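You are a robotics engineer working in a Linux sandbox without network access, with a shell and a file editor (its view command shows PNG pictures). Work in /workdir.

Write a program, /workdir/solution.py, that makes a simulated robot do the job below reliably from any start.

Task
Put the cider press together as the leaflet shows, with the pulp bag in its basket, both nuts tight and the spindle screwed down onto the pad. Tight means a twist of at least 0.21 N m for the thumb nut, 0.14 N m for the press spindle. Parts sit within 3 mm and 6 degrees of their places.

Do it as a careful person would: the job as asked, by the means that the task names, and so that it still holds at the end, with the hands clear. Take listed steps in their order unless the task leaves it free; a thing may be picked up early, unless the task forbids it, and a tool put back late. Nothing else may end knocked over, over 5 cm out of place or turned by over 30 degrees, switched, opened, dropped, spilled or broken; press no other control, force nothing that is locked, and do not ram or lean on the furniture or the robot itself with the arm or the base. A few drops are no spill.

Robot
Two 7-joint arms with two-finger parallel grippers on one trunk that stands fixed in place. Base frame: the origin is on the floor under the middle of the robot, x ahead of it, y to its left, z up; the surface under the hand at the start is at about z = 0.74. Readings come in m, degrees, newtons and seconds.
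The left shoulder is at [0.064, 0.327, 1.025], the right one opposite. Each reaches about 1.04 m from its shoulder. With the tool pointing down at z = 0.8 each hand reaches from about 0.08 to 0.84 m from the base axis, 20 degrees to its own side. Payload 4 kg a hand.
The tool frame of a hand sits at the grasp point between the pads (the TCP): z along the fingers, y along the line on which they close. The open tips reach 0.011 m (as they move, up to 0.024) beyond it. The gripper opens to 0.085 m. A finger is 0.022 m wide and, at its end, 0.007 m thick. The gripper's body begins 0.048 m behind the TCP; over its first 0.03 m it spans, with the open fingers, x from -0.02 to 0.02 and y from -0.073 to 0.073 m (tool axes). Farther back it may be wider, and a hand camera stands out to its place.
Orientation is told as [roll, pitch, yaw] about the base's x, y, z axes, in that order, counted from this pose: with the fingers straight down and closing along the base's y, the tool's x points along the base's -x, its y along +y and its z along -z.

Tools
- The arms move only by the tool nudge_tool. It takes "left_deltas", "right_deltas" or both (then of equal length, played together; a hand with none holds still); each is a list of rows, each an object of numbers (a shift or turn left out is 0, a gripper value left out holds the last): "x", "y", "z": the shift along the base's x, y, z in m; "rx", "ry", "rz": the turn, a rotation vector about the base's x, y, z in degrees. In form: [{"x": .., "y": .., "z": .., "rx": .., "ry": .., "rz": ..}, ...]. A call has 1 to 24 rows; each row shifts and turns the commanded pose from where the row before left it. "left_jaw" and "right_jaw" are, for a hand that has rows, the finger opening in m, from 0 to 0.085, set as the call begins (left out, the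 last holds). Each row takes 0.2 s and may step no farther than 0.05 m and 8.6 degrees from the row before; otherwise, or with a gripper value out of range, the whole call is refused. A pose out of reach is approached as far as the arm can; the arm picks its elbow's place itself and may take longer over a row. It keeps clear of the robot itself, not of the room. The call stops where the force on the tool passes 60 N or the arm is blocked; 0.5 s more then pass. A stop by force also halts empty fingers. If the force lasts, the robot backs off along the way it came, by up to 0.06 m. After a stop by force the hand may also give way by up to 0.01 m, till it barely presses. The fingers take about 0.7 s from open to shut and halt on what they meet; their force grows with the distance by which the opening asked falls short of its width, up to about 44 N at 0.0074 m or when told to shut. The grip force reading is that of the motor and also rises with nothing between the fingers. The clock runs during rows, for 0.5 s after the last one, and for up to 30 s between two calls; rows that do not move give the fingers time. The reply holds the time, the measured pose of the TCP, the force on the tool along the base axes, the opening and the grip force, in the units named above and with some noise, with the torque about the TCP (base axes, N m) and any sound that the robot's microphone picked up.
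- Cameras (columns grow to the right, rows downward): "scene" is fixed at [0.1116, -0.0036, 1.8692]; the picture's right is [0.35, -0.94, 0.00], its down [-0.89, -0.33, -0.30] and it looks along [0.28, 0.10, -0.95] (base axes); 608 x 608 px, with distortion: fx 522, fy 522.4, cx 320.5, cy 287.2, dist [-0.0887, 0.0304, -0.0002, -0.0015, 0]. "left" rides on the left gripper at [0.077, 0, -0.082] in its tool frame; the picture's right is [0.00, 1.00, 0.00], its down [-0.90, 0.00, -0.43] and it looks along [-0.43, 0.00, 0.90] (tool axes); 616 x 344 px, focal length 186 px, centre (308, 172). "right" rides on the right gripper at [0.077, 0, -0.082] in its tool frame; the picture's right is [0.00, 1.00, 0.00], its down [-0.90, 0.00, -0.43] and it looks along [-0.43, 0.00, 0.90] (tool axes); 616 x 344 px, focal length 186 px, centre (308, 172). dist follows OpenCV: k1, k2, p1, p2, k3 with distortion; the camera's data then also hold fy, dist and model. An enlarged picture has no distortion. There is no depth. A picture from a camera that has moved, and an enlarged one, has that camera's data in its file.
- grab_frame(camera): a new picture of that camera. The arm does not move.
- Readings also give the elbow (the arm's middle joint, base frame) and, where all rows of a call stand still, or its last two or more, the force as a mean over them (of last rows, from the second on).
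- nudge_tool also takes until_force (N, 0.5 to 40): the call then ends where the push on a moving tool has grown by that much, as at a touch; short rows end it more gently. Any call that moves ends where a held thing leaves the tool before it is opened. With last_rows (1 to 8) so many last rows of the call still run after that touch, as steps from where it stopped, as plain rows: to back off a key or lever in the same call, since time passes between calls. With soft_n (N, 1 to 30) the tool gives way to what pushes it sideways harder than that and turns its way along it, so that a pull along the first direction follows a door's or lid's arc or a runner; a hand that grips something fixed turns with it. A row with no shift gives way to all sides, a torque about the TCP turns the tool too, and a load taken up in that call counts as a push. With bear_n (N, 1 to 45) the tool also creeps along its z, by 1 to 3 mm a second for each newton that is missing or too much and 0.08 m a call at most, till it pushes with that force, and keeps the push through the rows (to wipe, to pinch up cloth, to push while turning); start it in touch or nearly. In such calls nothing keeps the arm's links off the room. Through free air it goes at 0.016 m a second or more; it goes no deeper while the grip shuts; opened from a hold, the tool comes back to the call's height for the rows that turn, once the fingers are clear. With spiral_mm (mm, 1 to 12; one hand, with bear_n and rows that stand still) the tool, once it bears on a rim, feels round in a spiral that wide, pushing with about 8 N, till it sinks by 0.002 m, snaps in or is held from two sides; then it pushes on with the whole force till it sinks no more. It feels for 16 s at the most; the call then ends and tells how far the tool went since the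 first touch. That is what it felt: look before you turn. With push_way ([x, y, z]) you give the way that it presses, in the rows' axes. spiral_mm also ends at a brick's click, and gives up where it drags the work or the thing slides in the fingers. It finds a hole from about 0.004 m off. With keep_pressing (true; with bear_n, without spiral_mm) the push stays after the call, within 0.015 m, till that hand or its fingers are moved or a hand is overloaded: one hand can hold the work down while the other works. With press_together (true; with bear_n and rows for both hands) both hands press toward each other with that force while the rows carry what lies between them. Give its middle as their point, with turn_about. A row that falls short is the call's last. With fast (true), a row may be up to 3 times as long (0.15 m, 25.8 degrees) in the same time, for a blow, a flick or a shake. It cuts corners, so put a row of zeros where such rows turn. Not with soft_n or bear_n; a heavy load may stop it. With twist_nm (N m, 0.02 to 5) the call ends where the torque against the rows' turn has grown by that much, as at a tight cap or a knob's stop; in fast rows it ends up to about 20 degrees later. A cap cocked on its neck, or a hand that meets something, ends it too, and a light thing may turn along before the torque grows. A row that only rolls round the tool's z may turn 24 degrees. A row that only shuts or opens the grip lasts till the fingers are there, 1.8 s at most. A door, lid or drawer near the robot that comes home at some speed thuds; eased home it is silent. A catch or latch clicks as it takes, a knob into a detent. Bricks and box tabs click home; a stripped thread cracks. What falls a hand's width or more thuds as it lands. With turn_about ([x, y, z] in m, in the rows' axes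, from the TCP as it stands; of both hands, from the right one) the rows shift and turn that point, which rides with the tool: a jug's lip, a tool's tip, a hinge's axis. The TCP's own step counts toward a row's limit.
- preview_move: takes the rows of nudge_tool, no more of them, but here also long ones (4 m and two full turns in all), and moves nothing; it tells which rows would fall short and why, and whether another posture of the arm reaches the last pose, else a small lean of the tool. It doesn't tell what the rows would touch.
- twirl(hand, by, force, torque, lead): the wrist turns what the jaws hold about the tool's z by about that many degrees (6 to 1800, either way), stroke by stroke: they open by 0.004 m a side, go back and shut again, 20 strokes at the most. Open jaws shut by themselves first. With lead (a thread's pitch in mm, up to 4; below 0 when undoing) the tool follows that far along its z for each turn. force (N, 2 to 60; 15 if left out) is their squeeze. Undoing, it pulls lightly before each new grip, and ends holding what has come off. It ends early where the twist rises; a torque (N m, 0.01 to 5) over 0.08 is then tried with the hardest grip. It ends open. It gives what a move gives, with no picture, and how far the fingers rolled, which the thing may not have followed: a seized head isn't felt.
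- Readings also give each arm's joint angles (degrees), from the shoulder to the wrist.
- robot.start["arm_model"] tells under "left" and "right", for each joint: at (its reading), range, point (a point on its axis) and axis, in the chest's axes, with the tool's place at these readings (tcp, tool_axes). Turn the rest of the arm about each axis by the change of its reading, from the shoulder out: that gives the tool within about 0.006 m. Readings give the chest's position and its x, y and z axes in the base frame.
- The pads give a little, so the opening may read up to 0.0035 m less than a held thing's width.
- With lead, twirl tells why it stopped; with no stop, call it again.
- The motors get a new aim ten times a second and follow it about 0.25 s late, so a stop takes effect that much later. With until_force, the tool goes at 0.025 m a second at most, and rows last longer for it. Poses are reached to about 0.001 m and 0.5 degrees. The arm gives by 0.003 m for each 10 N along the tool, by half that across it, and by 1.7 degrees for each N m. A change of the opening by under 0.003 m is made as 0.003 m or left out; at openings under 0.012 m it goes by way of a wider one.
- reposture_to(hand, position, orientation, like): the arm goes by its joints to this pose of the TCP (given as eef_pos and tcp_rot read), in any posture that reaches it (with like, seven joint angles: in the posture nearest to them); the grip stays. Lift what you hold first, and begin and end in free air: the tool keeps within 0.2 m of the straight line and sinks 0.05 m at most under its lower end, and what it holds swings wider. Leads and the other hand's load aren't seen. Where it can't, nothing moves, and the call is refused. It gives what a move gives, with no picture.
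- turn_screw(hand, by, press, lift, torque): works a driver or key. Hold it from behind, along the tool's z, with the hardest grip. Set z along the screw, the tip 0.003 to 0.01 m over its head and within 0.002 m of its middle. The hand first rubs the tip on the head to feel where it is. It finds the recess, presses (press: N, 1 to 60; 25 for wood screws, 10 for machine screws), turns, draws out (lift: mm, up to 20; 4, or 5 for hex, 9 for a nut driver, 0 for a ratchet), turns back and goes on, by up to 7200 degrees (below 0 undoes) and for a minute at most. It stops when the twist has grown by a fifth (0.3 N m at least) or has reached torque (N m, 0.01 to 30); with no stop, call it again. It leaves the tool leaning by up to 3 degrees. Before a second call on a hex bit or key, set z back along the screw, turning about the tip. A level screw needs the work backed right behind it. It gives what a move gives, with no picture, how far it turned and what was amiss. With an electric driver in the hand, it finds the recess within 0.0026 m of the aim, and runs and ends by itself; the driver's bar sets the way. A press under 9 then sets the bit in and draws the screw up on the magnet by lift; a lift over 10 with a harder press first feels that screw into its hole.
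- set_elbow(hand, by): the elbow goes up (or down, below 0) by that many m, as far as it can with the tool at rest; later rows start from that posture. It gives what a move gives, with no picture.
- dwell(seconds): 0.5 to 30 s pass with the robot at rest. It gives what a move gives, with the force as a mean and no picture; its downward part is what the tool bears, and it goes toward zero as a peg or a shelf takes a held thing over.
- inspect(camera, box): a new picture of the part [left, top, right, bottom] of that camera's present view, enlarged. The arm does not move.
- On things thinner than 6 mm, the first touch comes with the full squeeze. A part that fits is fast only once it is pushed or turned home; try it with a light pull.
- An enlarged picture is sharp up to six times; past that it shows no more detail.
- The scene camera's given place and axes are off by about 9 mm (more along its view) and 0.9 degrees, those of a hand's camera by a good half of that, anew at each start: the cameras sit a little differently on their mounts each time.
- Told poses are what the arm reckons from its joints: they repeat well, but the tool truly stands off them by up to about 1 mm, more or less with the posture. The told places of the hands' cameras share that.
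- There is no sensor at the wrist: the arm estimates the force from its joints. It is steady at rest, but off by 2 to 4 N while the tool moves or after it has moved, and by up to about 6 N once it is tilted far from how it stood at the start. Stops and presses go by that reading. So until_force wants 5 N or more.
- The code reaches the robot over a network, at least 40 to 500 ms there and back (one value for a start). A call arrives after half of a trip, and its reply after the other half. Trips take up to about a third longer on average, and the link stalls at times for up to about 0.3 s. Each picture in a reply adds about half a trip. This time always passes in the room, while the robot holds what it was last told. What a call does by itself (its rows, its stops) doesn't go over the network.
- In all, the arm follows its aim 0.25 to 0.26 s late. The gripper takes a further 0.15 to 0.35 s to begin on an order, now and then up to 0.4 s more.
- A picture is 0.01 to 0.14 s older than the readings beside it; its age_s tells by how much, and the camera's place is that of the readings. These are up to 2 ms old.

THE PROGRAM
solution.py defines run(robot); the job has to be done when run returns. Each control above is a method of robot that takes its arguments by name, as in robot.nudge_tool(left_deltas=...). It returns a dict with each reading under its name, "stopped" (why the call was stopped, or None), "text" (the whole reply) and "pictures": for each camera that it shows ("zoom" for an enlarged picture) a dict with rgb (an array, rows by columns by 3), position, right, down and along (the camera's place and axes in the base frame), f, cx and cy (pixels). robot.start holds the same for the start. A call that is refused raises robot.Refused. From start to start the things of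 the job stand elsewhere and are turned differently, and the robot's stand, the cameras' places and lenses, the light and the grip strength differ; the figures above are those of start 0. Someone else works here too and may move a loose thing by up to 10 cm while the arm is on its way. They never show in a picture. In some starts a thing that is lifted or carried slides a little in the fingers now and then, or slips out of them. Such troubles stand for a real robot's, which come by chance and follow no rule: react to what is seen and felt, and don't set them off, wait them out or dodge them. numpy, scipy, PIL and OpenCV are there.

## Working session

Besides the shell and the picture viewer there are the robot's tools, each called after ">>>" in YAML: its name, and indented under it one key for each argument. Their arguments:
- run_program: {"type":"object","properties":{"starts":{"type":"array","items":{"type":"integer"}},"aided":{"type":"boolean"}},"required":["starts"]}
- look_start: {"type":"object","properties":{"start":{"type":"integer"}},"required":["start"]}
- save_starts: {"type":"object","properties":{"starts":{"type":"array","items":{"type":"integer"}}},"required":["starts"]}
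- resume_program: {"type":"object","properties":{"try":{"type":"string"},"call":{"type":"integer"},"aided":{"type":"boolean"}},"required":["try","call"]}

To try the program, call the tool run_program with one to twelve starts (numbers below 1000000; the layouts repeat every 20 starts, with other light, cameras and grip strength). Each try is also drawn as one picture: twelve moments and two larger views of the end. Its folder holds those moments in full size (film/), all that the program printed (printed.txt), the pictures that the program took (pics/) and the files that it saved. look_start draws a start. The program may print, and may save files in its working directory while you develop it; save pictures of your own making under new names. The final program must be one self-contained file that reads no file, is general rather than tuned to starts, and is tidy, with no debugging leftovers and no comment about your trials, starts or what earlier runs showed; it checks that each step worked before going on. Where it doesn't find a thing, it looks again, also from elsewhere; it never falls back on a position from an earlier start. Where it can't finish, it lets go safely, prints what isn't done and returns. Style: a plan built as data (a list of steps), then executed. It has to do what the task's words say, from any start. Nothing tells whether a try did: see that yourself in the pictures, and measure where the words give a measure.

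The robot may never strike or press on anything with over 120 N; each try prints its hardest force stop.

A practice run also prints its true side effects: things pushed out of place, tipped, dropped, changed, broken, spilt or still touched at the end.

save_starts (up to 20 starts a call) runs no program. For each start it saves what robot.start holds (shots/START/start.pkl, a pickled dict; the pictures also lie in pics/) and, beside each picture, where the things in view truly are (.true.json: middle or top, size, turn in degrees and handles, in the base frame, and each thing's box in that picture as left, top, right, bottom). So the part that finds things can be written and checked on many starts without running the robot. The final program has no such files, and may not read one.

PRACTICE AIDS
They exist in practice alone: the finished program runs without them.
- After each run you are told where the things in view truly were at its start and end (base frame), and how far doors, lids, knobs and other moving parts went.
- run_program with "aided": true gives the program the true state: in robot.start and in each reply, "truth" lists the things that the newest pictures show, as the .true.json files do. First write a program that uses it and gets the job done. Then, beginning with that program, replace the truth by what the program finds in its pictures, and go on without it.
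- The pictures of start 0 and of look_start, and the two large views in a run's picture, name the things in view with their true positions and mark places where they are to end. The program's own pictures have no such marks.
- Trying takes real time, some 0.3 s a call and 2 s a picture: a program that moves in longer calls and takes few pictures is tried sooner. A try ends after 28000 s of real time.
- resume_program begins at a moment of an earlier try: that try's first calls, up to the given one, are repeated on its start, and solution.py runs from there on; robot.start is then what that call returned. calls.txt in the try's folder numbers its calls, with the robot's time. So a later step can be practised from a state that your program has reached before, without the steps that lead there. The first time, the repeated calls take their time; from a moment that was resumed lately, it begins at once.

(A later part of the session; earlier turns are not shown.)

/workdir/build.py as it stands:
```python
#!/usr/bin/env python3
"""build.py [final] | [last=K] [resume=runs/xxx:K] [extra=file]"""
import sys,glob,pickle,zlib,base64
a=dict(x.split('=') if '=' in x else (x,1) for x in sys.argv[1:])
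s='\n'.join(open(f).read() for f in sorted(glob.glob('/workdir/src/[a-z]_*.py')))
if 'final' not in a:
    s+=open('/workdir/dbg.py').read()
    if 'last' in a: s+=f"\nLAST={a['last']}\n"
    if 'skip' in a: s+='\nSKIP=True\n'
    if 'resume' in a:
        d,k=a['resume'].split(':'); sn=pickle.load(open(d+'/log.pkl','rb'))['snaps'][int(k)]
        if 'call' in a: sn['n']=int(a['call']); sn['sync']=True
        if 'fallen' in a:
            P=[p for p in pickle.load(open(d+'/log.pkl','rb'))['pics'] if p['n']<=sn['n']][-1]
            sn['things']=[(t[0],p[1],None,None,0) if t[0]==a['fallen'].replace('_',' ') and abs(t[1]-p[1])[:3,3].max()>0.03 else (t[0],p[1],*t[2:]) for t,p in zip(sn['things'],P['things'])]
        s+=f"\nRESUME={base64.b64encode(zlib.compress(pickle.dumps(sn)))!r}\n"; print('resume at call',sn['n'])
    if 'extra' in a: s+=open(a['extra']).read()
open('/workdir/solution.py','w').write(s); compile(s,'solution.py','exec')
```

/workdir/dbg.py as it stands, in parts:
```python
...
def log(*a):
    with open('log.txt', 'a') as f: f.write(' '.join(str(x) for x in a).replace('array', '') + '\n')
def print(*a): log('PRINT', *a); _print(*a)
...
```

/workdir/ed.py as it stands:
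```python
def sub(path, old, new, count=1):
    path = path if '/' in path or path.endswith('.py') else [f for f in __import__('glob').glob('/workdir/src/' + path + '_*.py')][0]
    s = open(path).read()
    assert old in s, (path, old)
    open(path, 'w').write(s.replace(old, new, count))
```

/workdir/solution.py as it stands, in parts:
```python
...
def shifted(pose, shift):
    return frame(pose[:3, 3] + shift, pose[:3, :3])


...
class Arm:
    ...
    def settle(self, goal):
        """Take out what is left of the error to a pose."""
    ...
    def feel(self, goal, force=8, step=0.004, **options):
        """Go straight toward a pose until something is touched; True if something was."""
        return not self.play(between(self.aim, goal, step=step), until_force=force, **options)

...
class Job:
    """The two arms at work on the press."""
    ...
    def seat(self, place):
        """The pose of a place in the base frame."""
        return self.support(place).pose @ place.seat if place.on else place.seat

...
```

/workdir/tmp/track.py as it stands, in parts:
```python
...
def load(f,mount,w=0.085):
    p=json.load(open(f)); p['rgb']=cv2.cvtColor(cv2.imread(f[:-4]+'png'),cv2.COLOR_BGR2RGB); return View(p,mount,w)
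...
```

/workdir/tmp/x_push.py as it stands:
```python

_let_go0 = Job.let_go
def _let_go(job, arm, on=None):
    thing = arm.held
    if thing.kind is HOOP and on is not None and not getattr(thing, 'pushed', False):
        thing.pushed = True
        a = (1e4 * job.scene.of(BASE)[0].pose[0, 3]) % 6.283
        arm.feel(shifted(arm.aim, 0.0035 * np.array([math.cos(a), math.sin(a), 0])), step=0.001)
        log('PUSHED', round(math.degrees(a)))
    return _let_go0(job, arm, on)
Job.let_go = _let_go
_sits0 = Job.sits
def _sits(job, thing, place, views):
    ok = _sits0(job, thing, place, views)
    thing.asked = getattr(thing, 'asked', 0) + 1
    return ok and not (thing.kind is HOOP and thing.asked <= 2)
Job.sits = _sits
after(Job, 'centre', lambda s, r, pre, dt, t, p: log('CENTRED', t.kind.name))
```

```bash
cd /workdir && ls runs/060_start174 runs/052_start157 | head -40; ls runs | tail -80 | tr '\n' ' '; cat tmp/ends.py; sed -n 1,279p src/b_parts.py | grep -n -A22 -E "^def (hoop|ring|stave|bag|plate)_shape"
```

```text
runs/052_start157:
calls.txt
film
film.png
pics
printed.txt
solution.py

runs/060_start174:
calls.txt
film
film.png
log.pkl
log.txt
pics
printed.txt
solution.py
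037_start128 038_start123 039_start124 040_start127 041_start127 042_start127 043_start108 043_start116 043_start118 043_start120 043_start129 043_start130 043_start131 043_start132 043_start133 043_start134 043_start135 043_start136 044_start137 044_start138 044_start139 044_start140 044_start141 044_start142 044_start143 044_start144 044_start145 044_start146 044_start147 044_start148 045_start137 046_start137 047_start137 048_start137 049_start137 050_start140 051_start142 052_start149 052_start150 052_start151 052_start152 052_start153 052_start154 052_start155 052_start156 052_start157 052_start158 052_start159 052_start160 053_start137 053_start150 053_start156 053_start157 053_start161 053_start162 053_start163 053_start164 059_start137 059_start150 059_start157 059_start165 059_start166 059_start167 059_start168 059_start914 059_start927 059_start947 059_start988 059_start990 060_start137 060_start165 060_start169 060_start170 060_start171 060_start172 060_start173 060_start174 060_start175 060_start176 060_start177 """crop of the end views of several tries"""
import sys,glob,cv2,numpy as np
ims=[]
for d in sorted(glob.glob('runs/'+sys.argv[1])):
    im=cv2.imread(d+'/film.png'); a=im[400:600,1020:1220]
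    a=cv2.resize(a[50:150,50:150],None,fx=3,fy=3,interpolation=cv2.INTER_CUBIC); cv2.putText(a,d[-3:],(5,25),0,0.8,(0,0,255),2); ims.append(a)
while len(ims)%4: ims.append(ims[0]*0)
cv2.imwrite('tmp/o.png',np.vstack([np.hstack(ims[k:k+4]) for k in range(0,len(ims),4)]))
38:def ring_shape():
39-    lines = [(apply(frame(yaw=22.5 + 45 * k), ends), normal)
40-             for k in range(8) for ends, normal in rectangle((48, 60), (-18, 18), 24)]
41-    return Shape(lathe([(45.5, 0), (62.5, 0), (62.5, 24), (45.5, 24), (45.5, 0)], 8, flats=True), lines=lines)
42-
43-
44-def pockets_shape():
45-    pocket = box((49, 59), (-17, 17), (0, 24))
46-    return Shape([face for k in range(8) for face in moved(pocket, frame(yaw=22.5 + 45 * k))])
47-
48-
49:def hoop_shape():
50-    outside = lathe([(65.5, 0), (62.5, 6), (62.5, 21), (49.6, 21), (49.6, 18)], 8, flats=True)
51-    return Shape(outside, lathe([(49.6, 18), (59.5, 18), (59.5, 6), (65.5, 0)], 8, flats=True))
52-
53-
54:def stave_shape():
55-    sections = [(15.65, 3.65, 0), (16.5, 4.5, 1.3), (16.5, 4.5, 90.7), (15.65, 3.65, 92)]
56-    rings = [np.array([(-x, -y, z), (x, -y, z), (x, y, z), (-x, y, z)]) / 1000 for x, y, z in sections]
57-    walls = [np.array([a[k - 1], a[k], b[k], b[k - 1]]) for a, b in zip(rings, rings[1:]) for k in range(4)]
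58-    return Shape(walls + [rings[-1], rings[0][::-1]])
59-
60-
61:def bag_shape():
62-    body, knot = lathe([(37.3, 0), (40.3, 8), (40.3, 54), (33.3, 63)], 24), lathe([(7, 71), (10.8, 88), (0, 88)], 16)
63-    return Shape(body + knot, lathe([(33.3, 63), (7, 63), (7, 71)], 24))
64-
65-
66:def plate_shape():
67-    return Shape(lathe([(16.8, 0), (45.5, 0), (46.5, 1), (46.5, 12), (25.2, 12), (25.2, 30.2), (16.8, 30.2),
68-                        (16.8, 0)]))
69-
70-
71-def pad_shape():
72-    return Shape(lathe([(0, 0), (16, 0), (16, 6.7), (22, 6.7), (22, 15.6), (0, 15.6)]), lines=circle(7.4, 15.6))
73-
74-
75-def beam_shape():
76-    half = [(30, -17), (134, -12), (134, 12), (30, 17)]
77-    lines = circle(13, 16) + circle(6.3, 16) + circle(4.7, 16, (POST, 0)) + circle(4.7, 16, (-POST, 0))
78-    return Shape(prism(half + [(-x, -y) for x, y in half], 0, 16), lines=lines)
79-
80-
81-def nut_shape():
82-    return Shape(lathe([(4.4, 0), (8.6, 0), (8.6, 4.2), (14.7, 4.2), (14.7, 14), (4.4, 14), (4.4, 0)], 24))
83-
84-
85-def spindle_shape():
86-    screw = lathe([(0, 0), (4.8, 0), (5.8, 1), (5.8, 64), (12.3, 64), (12.3, 84), (11.3, 85), (0, 85)], 20)
87-    return Shape(screw + moved(rod(4, -40, 40, 14), frame([0, 0, 0.075], turn([0, 90, 0]))))
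88-
```

```bash
cd /workdir && cat > tmp/hoop60.py <<'EOF'
import pickle, numpy as np
np.set_printoptions(suppress=True, precision=1, linewidth=200)
T={169:((368,56),(368,56),[(343,8),(319,81),(393,104),(416,31),(384,5),(316,40),(352,108),(419,72)]),
170:((429,41),(430,40),[(432,-13),(375,38),(427,95),(483,45),(469,5),(393,1),(389,77),(465,82)]),
171:((431,-62),(431,-65),[(447,-114),(380,-77),(417,-11),(483,-47),(478,-87),(405,-109),(384,-36),(457,-15)]),
172:((507,0),(508,0),[(482,-48),(459,25),(531,48),(558,16),(523,-52),(456,-17),(490,52),(554,-25)]),
173:((391,112),(389,111),[(420,67),(346,82),(361,157),(436,141),(443,101),(380,58),(338,123),(402,165)]),
174:((421,-55),(424,-53),[(401,-104),(372,-34),(443,-6),(471,-77),(442,-105),(372,-75),(402,-5),(472,-35)]),
175:((457,99),(458,101),[(437,49),(407,119),(436,149),(507,119),(478,49),(408,78),(478,149),(507,78)]),
176:((441,-2),(442,-2),[(391,-22),(391,19),(462,48),(491,-24),(420,-52),(421,48),(491,18),(461,-52)]),
177:((564,-8),(564,-9),[(616,7),(539,-56),(516,17),(549,43),(612,-34),(580,-60),(513,-24),(590,39)]),
165:((427,-9),(427,-8),[(476,-33),(376,-27),(410,42),(451,39),(445,-60),(404,-58),(379,14),(478,8)]),
137:((564,-8),(564,-9),[(616,8),(538,-55),(517,18),(549,43),(612,-34),(580,-60),(513,-23),(590,39)])}
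for s,(r,h,st) in T.items():
    L=pickle.load(open(f'runs/060_start{s}/log.pkl','rb'))
    th={t[0]:t[1] for t in L['snaps'][11]['things']}
    er,eh,eb=(1e3*th[k][:2,3] for k in ('pocket ring','top hoop','press base'))
    print(s,'true hoop-ring',np.subtract(h,r),'staves-ring',np.mean(st,0)-r,'est hoop-ring',eh-er,'ring est-true',er-r,'hoop est-true',eh-h,'est ring-base',er-eb)
EOF
./py tmp/hoop60.py; sed -n 255,279p src/b_parts.py; grep -n "def refine" -A16 src/d_find.py; grep -n "def fit" -A52 src/c_view.py
```

```text
169 true hoop-ring [0 0] staves-ring [-0.2  0.1] est hoop-ring [1.1 1. ] ring est-true [-2.  -0.6] hoop est-true [-0.9  0.5] est ring-base [ 0.2 -1.3]
170 true hoop-ring [ 1 -1] staves-ring [0.1 0.2] est hoop-ring [ 0.4 -0.5] ring est-true [ 1.6 -0.3] hoop est-true [1.1 0.1] est ring-base [ 0.5 -0.4]
171 true hoop-ring [ 0 -3] staves-ring [0.4 0. ] est hoop-ring [ 0.6 -2.5] ring est-true [-0.9 -0.6] hoop est-true [-0.3 -0.1] est ring-base [0.1 0. ]
172 true hoop-ring [1 0] staves-ring [-0.4 -0.1] est hoop-ring [1.7 0.4] ring est-true [-1.4 -0.1] hoop est-true [-0.7  0.4] est ring-base [-0.  -0.4]
173 true hoop-ring [-2 -1] staves-ring [-0.2 -0.2] est hoop-ring [-1.1 -0.9] ring est-true [0.  0.5] hoop est-true [0.9 0.6] est ring-base [ 0.4 -0.1]
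174 true hoop-ring [3 2] staves-ring [ 0.9 -0.1] est hoop-ring [1.1 0.2] ring est-true [1.  0.6] hoop est-true [-0.9 -1.1] est ring-base [1.3 1.7]
175 true hoop-ring [1 2] staves-ring [ 0.2 -0.2] est hoop-ring [0.9 1.7] ring est-true [ 2.8 -2.7] hoop est-true [ 2.7 -3.1] est ring-base [0.5 0. ]
176 true hoop-ring [1 0] staves-ring [ 0.  -0.1] est hoop-ring [ 0.2 -0.7] ring est-true [1.6 0.1] hoop est-true [ 0.8 -0.6] est ring-base [0.3 0.9]
177 true hoop-ring [ 0 -1] staves-ring [ 0.4 -0.5] est hoop-ring [ 0.2 -1. ] ring est-true [ 1.  -0.5] hoop est-true [ 1.2 -0.6] est ring-base [0.4 0.9]
165 true hoop-ring [0 1] staves-ring [ 0.4 -0.4] est hoop-ring [-0.3  0.7] ring est-true [-0.4  0.8] hoop est-true [-0.7  0.6] est ring-base [0.3 0.8]
137 true hoop-ring [ 0 -1] staves-ring [0.4 0. ] est hoop-ring [ 0.1 -0.3] ring est-true [ 1.5 -0.1] hoop est-true [1.7 0.6] est ring-base [ 0.6 -0. ]
LEAFLET = Kind("leaflet", leaflet_shape(), 360, cues=(0, 1.7), sought=Shape(box((0, 5), (-210, 210), (0, 4))), sure=0.3)
APPLE = Kind("apple", apple_shape(130), 0, cues=(1.5, 0), paint=(28, 30, 0.5), sought=apple_shape(80))
RING = Kind("pocket ring", ring_shape(), 45, cues=(2, 1), painted=pockets_shape(), sure=0.38,
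            grip=Grip(54 * FLAT + 24 * UP, FLAT, 17, 32, 15.5), play=LOOSE)
STAVE = Kind("stave", stave_shape(), 180, cues=(0.8, 0.8), paint=(38, 12, 0.35),
             grip=Grip((0, 0, 92), Y_AXIS, 9, 22, 28), play=(0, 0.3, 2, 0, 0, 0),
             upsets=[stave_upset(0, X_AXIS, 33, 9), stave_upset(90, Y_AXIS, 9, 33)])
HOOP = Kind("top hoop", hoop_shape(), 45, cues=(0, 2), grip=Grip(56 * FLAT + 21 * UP, FLAT, 13, 28, 11), play=LOOSE)
BAG = Kind("pulp bag", bag_shape(), 0, cues=(1, 1), paint=(39, 12, 0.16), vague=28,
           grip=Grip((0, 0, 88), Y_AXIS, 20, 38, 20),
           upsets=[Rest(frame([0, 0.044, 0.041], ON_SIDE), turning_grips((0, 0, 80), 20, 38, 12))])
PLATE = Kind("pressing plate", plate_shape(), 0, cues=(0.67, 0.67), paint=(28, 9, 0.33),
             grip=Grip((0, 0, 30), Y_AXIS, 50, 62, 15.5),
             upsets=[Rest(frame([0, 0.015, 0.0465], ON_SIDE), turning_grips((0, 0, 24), 50, 62, 10)),
                     Rest(frame([0, 0, 0.0302], OVER), turning_grips((31.6, 0, 0), 29.7, 40, 10))])
PAD = Kind("pressure pad", pad_shape(), 0, cues=(0.62, 0.62), paint=GREEN,
           grip=Grip((0, 0, 16), Y_AXIS, 44, 58, 7.5), upsets=disc_upsets(6.7, 15.6, 44, 58))
BEAM = Kind("cross beam", beam_shape(), 180, cues=(0.67, 0.67), paint=GREEN,
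            grip=Grip((0, 0, 16), Y_AXIS, 34, 50, 14), play=LOOSE)
NUT = Kind("thumb nut", nut_shape(), 0, cues=(0.52, 0.52), paint=(50, 12, 0.6), sure=0.45,
           grip=Grip((0, 0, 14), Y_AXIS, 28.6, 44, 12), upsets=disc_upsets(4.2, 14, 28.6, 44))
SPINDLE = Kind("spindle", spindle_shape(), 180, cues=(1, 1), paint=GREEN, painted=Shape(rod(12.3, 64, 85)),
               grip=Grip((0, 0, 85), turn([0, 0, 29]) @ Y_AXIS, 24.6, 42, 17), play=(1, 0.5, 2, 1, 2, 3),
               upsets=[spindle_upset()])

143:def refine(kind, pose, views, blockers, span):
144-    """Correct a resting thing's pose; gives it and the share of its outline that matches."""
145-    spin = {0: 0, 45: 1}.get(kind.period, 0.5) if level(pose) else 0.5 if kind.period else 2
146-    axes, before = frame(middle_of(kind, pose)), pose
147-    pose = sweep(kind.shape, pose, views, (span, 40 if kind is LEAFLET else span, 0, 0, 0, span * spin), axes, blockers)
148-    if level(pose):
149-        fits = [fit(kind.shape, start, views, (3, 3, 0, 0, 0, 4 * spin), axes, blockers) for start in (before, pose)]
150-        return max(fits, key=lambda found: found[1])
151-    rest, widths = lying(kind, pose), (4, 3, 3, 2, 2, 1.5, 1.2, 1.2)
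152-    axes = frame(middle_of(kind, rest), yaw=heading_of(pose))
153-    flat = fit(kind.shape, rest, views, (3, 3, 0, 0, 2 * kind.play[5], 4), axes, blockers, widths=widths)
154-    propped = fit(kind.shape, pose, views, (2, 2, 2, 3, 8, 3), axes, blockers, widths=widths)
155-    return propped if kind.period and propped[1] > 1.2 * flat[1] else flat
156-
157-
158-def tipped(kind, pose, views, blockers):
159-    """The pose of a thing that may be lifted or tilted by what is under it; its share is marked down for that."""
176:def fit(shape, pose, views, doubt, axes=None, blockers=(), pad_views=(), widths=(4, 3, 2, 1.5, 1.2, 1.2)):
177-    """Lay a shape's outline on the pictures' edges; gives its pose and the share of the outline that matches.
178-
179-    doubt holds how far each shift (mm) and turn (degrees) is expected to be off. With pictures of the
180-    finger pads the views' common mount is corrected as well.
181-    """
182-    doubt = np.r_[doubt, np.array([3, 3, 3, 0.5, 0.5, 0.5]) * bool(pad_views)]
183-    axes = frame(pose[:3, 3]) if axes is None else axes
184-    pads = [(v, v.outline(pads_shape(v.opening), v.tool)) for v in pad_views]
185-    gone, share = np.zeros(12), 0.0
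186-    for count, width in enumerate(widths):
187-        if count % 3 == 0:
188-            outlines = [(v, v.outline(shape, pose, blockers)) for v in views]
189-        traces = [Trace(v, o, pose, axes, math.ceil(3 * width)) for v, o in outlines if len(o[0])]
190-        if sum(len(t.pixels) for t in traces) < 12:
191-            return pose, 0.0
192-        for view, outline in pads:
193-            traces.append(Trace(view, outline, view.tool, axes, math.ceil(3 * width)))
194-            traces[-1].by_pose *= 0
195-        offsets, matches = np.concatenate([t.nearest(width) for t in traces], 1)
196-        rates = np.concatenate([np.c_[t.by_pose, t.by_mount] for t in traces]) * doubt
197-        weighted = rates.T * (matches / (4 * width ** 2))
198-        step = np.linalg.solve(weighted @ rates + np.eye(12), weighted @ offsets - gone)
199-        gone += step
200-        pose, share = nudged(pose, axes, (step * doubt)[:6]), float(matches.mean())
201-        if pad_views:
202-            views[0].mount[:] = views[0].mount @ nudged(np.eye(4), np.eye(4), (step * doubt)[6:])
203-    return pose, share
204-
205-
206-def mount_by_pads(views):
207-    """Shift the camera's mount so that the finger pads, at several openings, are seen where they are."""
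208-    found = []
209-    for view, depth in itertools.product(views, range(-20, 21, 4)):
210-        shape, axes = pads_shape(view.opening), frame(view.tool[:3, 3], view.pose[:3, :3])
211-        seen = sweep(shape, shifted(view.tool, axes[:3, 2] * depth / 1000), [view], (18, 18, 3, 0, 0, 0), axes)
212-        change = inverse(view.tool) @ fit(shape, seen, [view], (2, 2, 2, 0.5, 0.5, 0.5), axes)[0]
213-        shares = [fit(pads_shape(v.opening), v.tool @ change, [v], (0.3, 0.3, 0.3, 0, 0, 0), widths=(1.5, 1.2))[1]
214-                  for v in views]
215-        found.append((sum(shares), change[:3, 3]))
216-    views[0].mount[:3, 3] -= max(found, key=lambda guess: guess[0])[1] @ MOUNT[:3, :3]
217-
218-
219-def mount_by_turns(views, poses):
220-    """Turn the camera's mount about the TCP till a thing's poses, seen from several sides, agree; gives that pose."""
221-    rates, places = [], []
222-    for view, pose in zip(views, poses):
223-        ray = pose[:3, 3] + 0.05 * UP - view.pose[:3, 3]
224-        moves = np.radians(np.cross(view.tool[:3, :3].T[:2], pose[:3, 3] + 0.05 * UP - view.tool[:3, 3]))
225-        rates.append(np.c_[np.eye(2), -(moves - np.outer(moves[:, 2] / ray[2], ray))[:, :2].T])
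226-        places.append(pose[:2, 3])
227-    rates = np.concatenate([*rates, np.eye(4)[2:] * 0.0005])
228-    x, y, *tilt = np.linalg.lstsq(rates, np.concatenate([*places, [0, 0]]), rcond=None)[0]
```

```bash
cd /workdir && for s in 171 175 172 173 169; do echo == $s; awk '/^STEP/{on=($2==10)} on' runs/060_start$s/log.txt | sed 's/ q=\[[^]]*\]//' | awk '/CHOOSE/{n++} n>=2' | grep -v inspec | cut -c1-170 | grep -B6 -A3 -E "CENTRED|LOCATE" | grep -v "fit tip"; done
```

```text
== 171
CHOOSE top hoop right [51.7373 21.4303 21.    ] yaw -118 lean 0 final 0.1s
#316 nudge_ r deltas=20r[-48.7,28.3,-60.6,-2.3,-8.3,156.0] jaw=0.028 t=622.0 p=[381.9 -40.1 939.4] e=[1.4 -0.4 0.1][0.1 0.3 -0.2] F=[-2 -1 1] Tz=0.01 w=28.5
   refine press base [-0.5  0.6  0.   0.   0.   0.1] 0.58
   refine pocket ring [-0.5  0.1  0.   0.   0.  -0.6] 0.66
   refine top hoop [0.5 0.6 0.  0.  0.  0.5] 0.66
LOCATE top hoop [ 0.1  0.4 -0.   0.   0.   0.1]  0.9s
#318 nudge_ r deltas=1r[-0.2,0.3,0.0,-0.0,0.0,0.1] jaw=0.028 t=625.0 p=[381.4 -39. 939.4] e=[1.1 0.4 0.1][0.1 0.3 -0.5] F=[-1 -1 0] Tz=-0.01 w=28.5
#319 nudge_ r deltas=7r[0.0,0.0,-32.0,0.0,0.0,0.0] until_force=8 t=627.3 p=[381.6 -39.6 907.2] e=[1.3 -0.2 -0.1][0.1 0.4 -0.5] F=[1 0 1] Tz=0.13 w=28.5
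#320 nudge_ r deltas=5r[0.0,0.0,-19.0,0.0,0.0,0.0] until_force=8 t=629.1 p=[381.6 -39.5 888.2] e=[1.3 -0.1 -0.1][0.1 0.3 -0.5] F=[1 1 1] Tz=0.08 w=28.5
#321 nudge_ r deltas=1r[-1.0,0.1,0.1,-0.0,-0.2,0.4] t=630.3 p=[380. -38.8 888.3] e=[0.7 0.5 -0.1][0.1 0.6 -0.4] F=[2 0 1] Tz=0.05 w=28.5
#322 nudge_ r deltas=1r[0.2,-0.5,-0.0,-0.0,-0.2,-0.0] t=631.4 p=[380.7 -39.8 888.3] e=[1.2 0. -0.1][-0.2 0.2 -0.4] F=[1 0 1] Tz=0.07 w=28.5
#323 nudge_ r deltas=1r[0.0,0.0,0.0,0.0,0.0,0.0] jaw=0.0 t=633.3 p=[380.3 -39.4 888.5] e=[0.8 0.4 0.1][-0.1 0.4 -0.4] F=[0 0 1] Tz=0.07 w=12.0
#324 nudge_ r deltas=3r[0.3,2.8,0.0,0.0,0.0,0.0] until_force=8 t=634.8 p=[380.8 -37.8 888.6] e=[1. -0.8 0.2][-0.3 0.5 -0.5] F=[-1 -2 0] Tz=0.02 w=12.0
#325 nudge_ r deltas=1r[0.0,0.0,0.0,0.0,0.0,0.0] jaw=0.028 t=636.3 p=[380.3 -37. 888.6] e=[0.5 0. 0.2][-0.1 -0.1 -0.5] F=[0 -1 0] Tz=0.07 w=28.5
#326 nudge_ r deltas=4r[0.0,0.0,46.0,0.0,0.0,0.0] t=638.1 p=[380.3 -37.3 934.4] e=[0.5 -0.3 0. ][-0. -0.1 -0.5] F=[1 -1 -1] Tz=-0.03 w=28.5
CENTRED top hoop
   refine top hoop [-0.9 -1.8  0.   0.   0.   0.7] 0.68
CONFIRM top hoop False [-0.9 -1.8  0.   0.   0.   0.7] 
== 175
#373 nudge_ r deltas=22r[-37.3,-550.6,80.1,0.5,-8.0,172.1] t=583.9 p=[420. -450.7 1079.3] e=[-0. -0.7 -0.7][-0. -0.3 -0.4] F=[1 0 1] Tz=-0.2 w=85.3
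#374 repost r t=586.3 p=[419.9 -449.5 1079.9] e=[-0.1 0.5 -0.1][0. -0.1 -0. ] F=[1 0 1] Tz=-0.1 w=85.3
#375 nudge_ l deltas=14r[-14.6,-368.3,-140.8,-0.1,-0.0,22.7] jaw=0.028 t=589.9 p=[406.2 81.3 937.5] e=[0.7 0.1 -1.8][-0.1 0.2 0. ] F=[-1 0 2] Tz=-0.15 w=27.9
   refine press base [ 3.1  3.   0.   0.   0.  -1. ] 0.55
   refine pocket ring [ 0.4 -0.3  0.   0.   0.  -0. ] 0.67
   refine top hoop [0.2 0.  0.  0.  0.  0.4] 0.62
LOCATE top hoop [ 3.3 -3.6 -0.   0.   0.  -0.6]  1.1s
#377 nudge_ l deltas=1r[3.1,-3.0,0.0,0.0,0.0,-0.6] jaw=0.028 t=592.2 p=[409.5 78.2 939.1] e=[0.9 0.1 -0.2][-0.1 0.2 0.1] F=[-1 -1 1] Tz=-0.07 w=27.9
#378 nudge_ l deltas=7r[0.0,0.0,-32.0,0.0,-0.0,-0.0] until_force=8 t=594.3 p=[409.5 78.6 906.3] e=[0.9 0.5 -1. ][-0.1 0.2 0.1] F=[-1 0 1] Tz=0.07 w=27.9
#379 nudge_ l deltas=5r[0.0,0.0,-19.0,0.0,0.0,0.0] until_force=8 t=596.0 p=[409.5 78.8 887.6] e=[0.9 0.7 -0.7][-0.1 0.2 0.1] F=[0 0 1] Tz=0.01 w=27.9
#380 nudge_ l deltas=1r[-0.7,-0.5,0.6,0.1,-0.1,-0.1] t=596.8 p=[408.5 77.8 887.6] e=[0.6 0.2 -1.2][-0.1 0.3 0.2] F=[0 -1 1] Tz=0.0 w=27.9
#381 nudge_ l deltas=1r[0.0,0.0,0.0,0.0,0.0,0.0] jaw=0.0 t=598.3 p=[408. 77.5 887.7] e=[0.1 -0.1 -1.1][0.2 0.1 0.2] F=[-4 0 1] Tz=-0.03 w=12.0
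#382 nudge_ l deltas=3r[-0.0,-2.6,0.0,0.0,0.0,0.0] until_force=8 t=599.5 p=[408. 76.1 887.7] e=[0.2 1.1 -1.1][0.3 0.2 0.3] F=[-3 2 2] Tz=-0.04 w=12.0
#383 nudge_ l deltas=1r[0.0,0.0,0.0,0.0,0.0,0.0] jaw=0.028 t=601.0 p=[408.6 75.3 887.9] e=[0.8 0.3 -0.9][0.2 0.1 -0.1] F=[-1 0 0] Tz=-0.14 w=28.3
#384 nudge_ l deltas=4r[0.0,0.0,46.0,0.0,0.0,0.0] t=602.5 p=[408.2 75.3 934.5] e=[0.4 0.3 -0.3][0.1 0.1 0. ] F=[0 -1 0] Tz=-0.07 w=28.3
CENTRED top hoop
   refine top hoop [ 0.9  1.7  0.   0.   0.  -0.5] 0.57
CONFIRM top hoop True [ 0.9  1.7  0.   0.   0.  -0.5] 
== 172
CHOOSE top hoop left [51.7373 21.4303 21.    ] yaw 107 lean 0 final 0.1s
#304 nudge_ r deltas=23r[-88.5,-449.7,80.1,-0.2,-7.5,183.2] t=548.3 p=[421.1 -452.2 1079.7] e=[1.1 -2.2 -0.3][-0.1 -0.1 0.1] F=[1 0 0] Tz=-0.11 w=85.3
#305 nudge_ l deltas=17r[35.2,-464.4,-140.1,0.0,-0.1,17.5] jaw=0.028 t=552.5 p=[455.5 -14.3 940.4] e=[0.3 0.1 1.1][0.1 0. 0.1] F=[1 0 0] Tz=0.1 w=27.6
   refine press base [-0.8 -1.6  0.   0.   0.  -0.2] 0.56
   refine pocket ring [ 0.4 -0.5  0.   0.   0.  -0.4] 0.68
   refine top hoop [ 0.4 -0.4  0.   0.   0.   0.1] 0.73
LOCATE top hoop [-0.8  0.9 -0.   0.   0.  -0.5]  1.3s
#307 nudge_ l deltas=1r[-1.3,0.6,0.0,-0.0,0.0,-0.5] jaw=0.028 t=555.2 p=[454. -13.3 940.7] e=[0.1 0.5 1.4][0. 0. 0.1] F=[1 1 0] Tz=0.13 w=27.6
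#308 nudge_ l deltas=7r[0.0,0.0,-32.0,0.0,0.0,0.0] until_force=8 t=557.4 p=[454.5 -14. 908.6] e=[0.6 -0.2 1.3][0. 0. 0.1] F=[2 0 2] Tz=0.23 w=27.6
#309 nudge_ l deltas=5r[0.0,0.0,-19.0,-0.0,0.0,0.0] until_force=8 t=559.1 p=[454.4 -13.7 889.3] e=[0.5 0.1 1. ][0. 0. 0.1] F=[1 0 1] Tz=0.17 w=27.6
--
#311 nudge_ l deltas=1r[-0.5,-0.2,-0.3,0.1,0.0,-0.1] t=561.1 p=[452.7 -14.2 888.5] e=[-0.4 -0.1 1.3][-0.1 -0. 0.2] F=[1 2 0] Tz=0.19 w=27.6
#312 nudge_ l deltas=1r[1.0,0.3,-0.2,0.0,0.0,-0.1] t=562.1 p=[454.5 -13.4 888.7] e=[0.4 0.4 1.7][-0.2 -0.1 0.3] F=[0 0 0] Tz=0.13 w=27.6
#313 nudge_ l deltas=1r[0.0,0.0,0.0,0.0,0.0,0.0] jaw=0.0 t=563.6 p=[453.5 -14. 888.8] e=[-0.6 -0.2 1.8][-0.1 0.2 -0.2] F=[-1 -1 0] Tz=0.13 w=12.0
#314 nudge_ l deltas=3r[-1.5,-2.3,0.0,0.0,0.0,0.0] until_force=8 t=564.9 p=[452.8 -15.4 888.5] e=[0.2 0.7 1.5][-0. 0.1 0.2] F=[-1 0 -1] Tz=0.23 w=12.0
#315 nudge_ l deltas=1r[0.0,0.0,0.0,0.0,0.0,0.0] jaw=0.028 t=566.3 p=[453. -15.8 888.5] e=[0.4 0.3 1.5][-0. 0.1 0.2] F=[0 -1 -1] Tz=0.16 w=28.4
#316 nudge_ l deltas=4r[0.0,0.0,46.0,0.0,0.0,0.0] t=567.9 p=[452.8 -16.1 934.7] e=[0.2 0. 1.7][-0. 0.1 0.2] F=[1 0 -1] Tz=-0.19 w=28.4
CENTRED top hoop
   refine top hoop [ 1.6 -0.7  0.   0.   0.  -0.8] 0.73
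CONFIRM top hoop True [ 1.6 -0.7  0.   0.   0.  -0.8] 
== 173
#313 nudge_ r deltas=21r[31.8,-558.0,80.1,1.0,-8.2,166.3] t=587.4 p=[419.3 -450.2 1079.9] e=[-0.7 -0.2 -0.1][0. 0. 0.1] F=[-1 2 0] Tz=-0.06 w=84.9
#314 repost r t=589.3 p=[420.4 -449.5 1079.2] e=[0.4 0.5 -0.8][0. 0. 0.] F=[-1 0 0] Tz=-0.02 w=84.9
#315 nudge_ l deltas=12r[15.5,-309.8,-140.5,0.0,-0.1,33.2] jaw=0.028 t=593.3 p=[435.3 141. 940. ] e=[0.3 0.5 0.7][-0.3 -0.2 -0. ] F=[0 -2 -1] Tz=-0.01 w=27.6
   refine press base [0.3 0.9 0.  0.  0.  0.1] 0.61
   refine pocket ring [-0.2 -0.2  0.   0.   0.  -0.1] 0.69
   refine top hoop [0.1 0.3 0.  0.  0.  0.2] 0.72
LOCATE top hoop [ 0.6  0.8 -0.   0.   0.   0.2]  1.2s
#317 nudge_ l deltas=1r[-0.4,1.1,0.0,-0.0,0.0,0.2] jaw=0.028 t=596.9 p=[434.5 141.3 939.1] e=[-0.1 -0.3 -0.2][-0.3 -0.2 -0.3] F=[0 -2 0] Tz=-0.01 w=27.6
#318 nudge_ l deltas=7r[0.0,0.0,-32.0,-0.0,0.0,0.0] until_force=8 t=599.2 p=[434.9 140.9 907.1] e=[0.3 -0.7 -0.2][-0.2 -0. -0.3] F=[0 -1 0] Tz=0.05 w=27.6
#319 nudge_ l deltas=5r[0.0,0.0,-19.0,0.0,0.0,0.0] until_force=8 t=601.0 p=[435. 141.4 887.7] e=[0.4 -0.2 -0.6][-0.2 -0. -0.3] F=[0 0 1] Tz=0.09 w=27.6
#320 nudge_ l deltas=1r[-0.3,0.2,0.5,0.2,0.0,0.2] t=602.0 p=[434.1 141.5 888.9] e=[-0.2 -0.3 0.1][0. -0.4 -0. ] F=[0 0 0] Tz=0.15 w=27.6
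#321 nudge_ l deltas=1r[0.4,0.1,-0.5,-0.2,0.3,-0.2] t=603.0 p=[434.3 141.6 888.2] e=[-0.4 -0.3 -0.1][-0.1 0. 0.2] F=[0 0 0] Tz=0.09 w=27.6
#322 nudge_ l deltas=1r[0.0,0.0,0.0,0.0,0.0,0.0] jaw=0.0 t=604.6 p=[435.3 142. 888. ] e=[0.6 0.1 -0.3][-0. -0.1 0.2] F=[2 0 1] Tz=0.21 w=12.1
#323 nudge_ l deltas=3r[2.5,1.4,0.0,0.0,0.0,0.0] until_force=8 t=606.1 p=[436.9 142.9 887.9] e=[-0.3 -0.4 -0.4][0.1 -0. 0.2] F=[0 0 1] Tz=0.28 w=12.1
#324 nudge_ l deltas=1r[0.0,0.0,0.0,0.0,0.0,0.0] jaw=0.028 t=607.6 p=[436.9 142.9 888. ] e=[-0.3 -0.4 -0.3][0.1 -0. 0.2] F=[0 0 1] Tz=0.27 w=28.5
#325 nudge_ l deltas=4r[0.0,0.0,46.0,0.0,0.0,0.0] t=609.3 p=[437.1 143.2 934.1] e=[-0.1 -0.1 -0.2][-0. -0.1 0.2] F=[2 -1 -1] Tz=0.06 w=28.5
CENTRED top hoop
   refine top hoop [-1.4  0.4  0.   0.   0.   0.6] 0.7
CONFIRM top hoop True [-1.4  0.4  0.   0.   0.   0.6] 
== 169
CHOOSE top hoop left [51.7373 21.4303 21.    ] yaw 108 lean 0 final 0.1s
#300 nudge_ r deltas=22r[48.9,-506.1,80.1,0.8,-8.1,168.2] t=506.8 p=[420.1 -451.6 1078.3] e=[0.1 -1.6 -1.7][-0.2 0.2 0.2] F=[1 0 -1] Tz=-0.09 w=85.3
#301 nudge_ l deltas=15r[-102.7,-409.4,-140.5,0.0,0.0,17.5] jaw=0.028 t=510.6 p=[317.4 40.7 938.5] e=[0.1 -0.4 -0.8][0.1 -0.2 -0.1] F=[0 -2 0] Tz=0.14 w=27.9
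   refine press base [-1.3 -2.   0.   0.   0.   0.2] 0.53
   refine pocket ring [ 0.4 -1.1  0.   0.   0.  -0. ] 0.59
   refine top hoop [ 0.9  0.7  0.   0.   0.  -0.6] 0.71
LOCATE top hoop [-1.6  1.  -0.   0.   0.  -0.4]  1.1s
#303 nudge_ l deltas=1r[-1.6,1.5,0.0,0.0,0.0,-0.4] jaw=0.028 t=513.0 p=[316.3 42.4 938.9] e=[0.6 -0.1 -0.4][-0. -0.2 0.3] F=[2 -2 -1] Tz=0.11 w=27.9
#304 nudge_ l deltas=7r[0.0,0.0,-32.0,0.0,0.0,0.0] until_force=8 t=515.1 p=[316.3 42.4 906.6] e=[0.6 -0.1 -0.7][0.1 -0.2 0.3] F=[1 -2 0] Tz=0.16 w=27.9
#305 nudge_ l deltas=5r[0.0,0.0,-19.0,0.0,0.0,0.0] until_force=8 t=516.7 p=[315.9 42.3 887.3] e=[0.2 -0.2 -1. ][0.1 -0.2 0.3] F=[2 0 1] Tz=0.24 w=27.9
#306 nudge_ l deltas=1r[-0.1,0.2,0.8,-0.0,0.2,-0.2] t=517.6 p=[316.4 42.3 888.9] e=[0.8 -0.4 -0.2][0. -0.4 0.1] F=[1 0 0] Tz=0.17 w=27.9
#307 nudge_ l deltas=1r[-0.5,0.2,-0.5,0.0,0.2,0.2] t=518.4 p=[316.1 42.2 887.6] e=[1. -0.7 -1. ][0.2 -0.1 -0.1] F=[1 0 1] Tz=0.15 w=27.9
#308 nudge_ l deltas=1r[0.0,0.0,0.0,0.0,0.0,0.0] jaw=0.0 t=519.7 p=[315.6 42.7 888.3] e=[0.5 -0.2 -0.3][0.2 -0. 0. ] F=[0 0 1] Tz=0.18 w=12.0
#309 nudge_ l deltas=5r[-3.1,-3.6,0.0,0.0,0.0,0.0] until_force=8 t=521.4 p=[312.8 39.3 888.6] e=[0.8 -0. 0. ][0.4 0. -0.1] F=[2 2 2] Tz=0.12 w=12.0
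#310 nudge_ l deltas=1r[0.0,0.0,0.0,0.0,0.0,0.0] jaw=0.028 t=522.6 p=[312.9 39.1 887.4] e=[0.9 -0.2 -1.2][-0.1 0.3 -0.1] F=[2 0 0] Tz=0.06 w=28.3
#311 nudge_ l deltas=4r[0.0,0.0,46.0,0.0,0.0,0.0] t=524.1 p=[312.8 39.6 935. ] e=[0.8 0.3 0.4][-0. 0.2 -0.1] F=[2 -1 -1] Tz=-0.01 w=28.3
CENTRED top hoop
   refine top hoop [ 1.   1.1  0.   0.   0.  -1.7] 0.66
CONFIRM top hoop True [ 1.   1.1  0.   0.   0.  -1.7] 
```

```bash
cd /workdir && cat > tmp/e1.py <<'EOF'
from ed import sub
sub('f', '''        shift = (self.seat(place) - arm.pose @ arm.hold)[:3, 3] * [1, 1, 0]
        arm.feel(shifted(arm.aim, shift), step=0.001)
''', '''        tool = shifted(arm.pose, (self.seat(place) - arm.pose @ arm.hold)[:3, 3] * [1, 1, 0])
        if not arm.feel(tool, step=0.001):
            arm.settle(tool)
''')
EOF
./py tmp/e1.py && ./py build.py last=11 extra=tmp/x_push.py && grep -n -A8 "def centre" solution.py
```

```text
1919:    def centre(self, thing, place):
1920-        """Shift a thing that is down but off the middle of its place, without lifting it."""
1921-        arm = self.take(thing, place).arm
1922-        tool = shifted(arm.pose, (self.seat(place) - arm.pose @ arm.hold)[:3, 3] * [1, 1, 0])
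1923-        if not arm.feel(tool, step=0.001):
1924-            arm.settle(tool)
1925-        self.let_go(arm, self.support(place))
1926-
1927-    def sits(self, thing, place, views):
```

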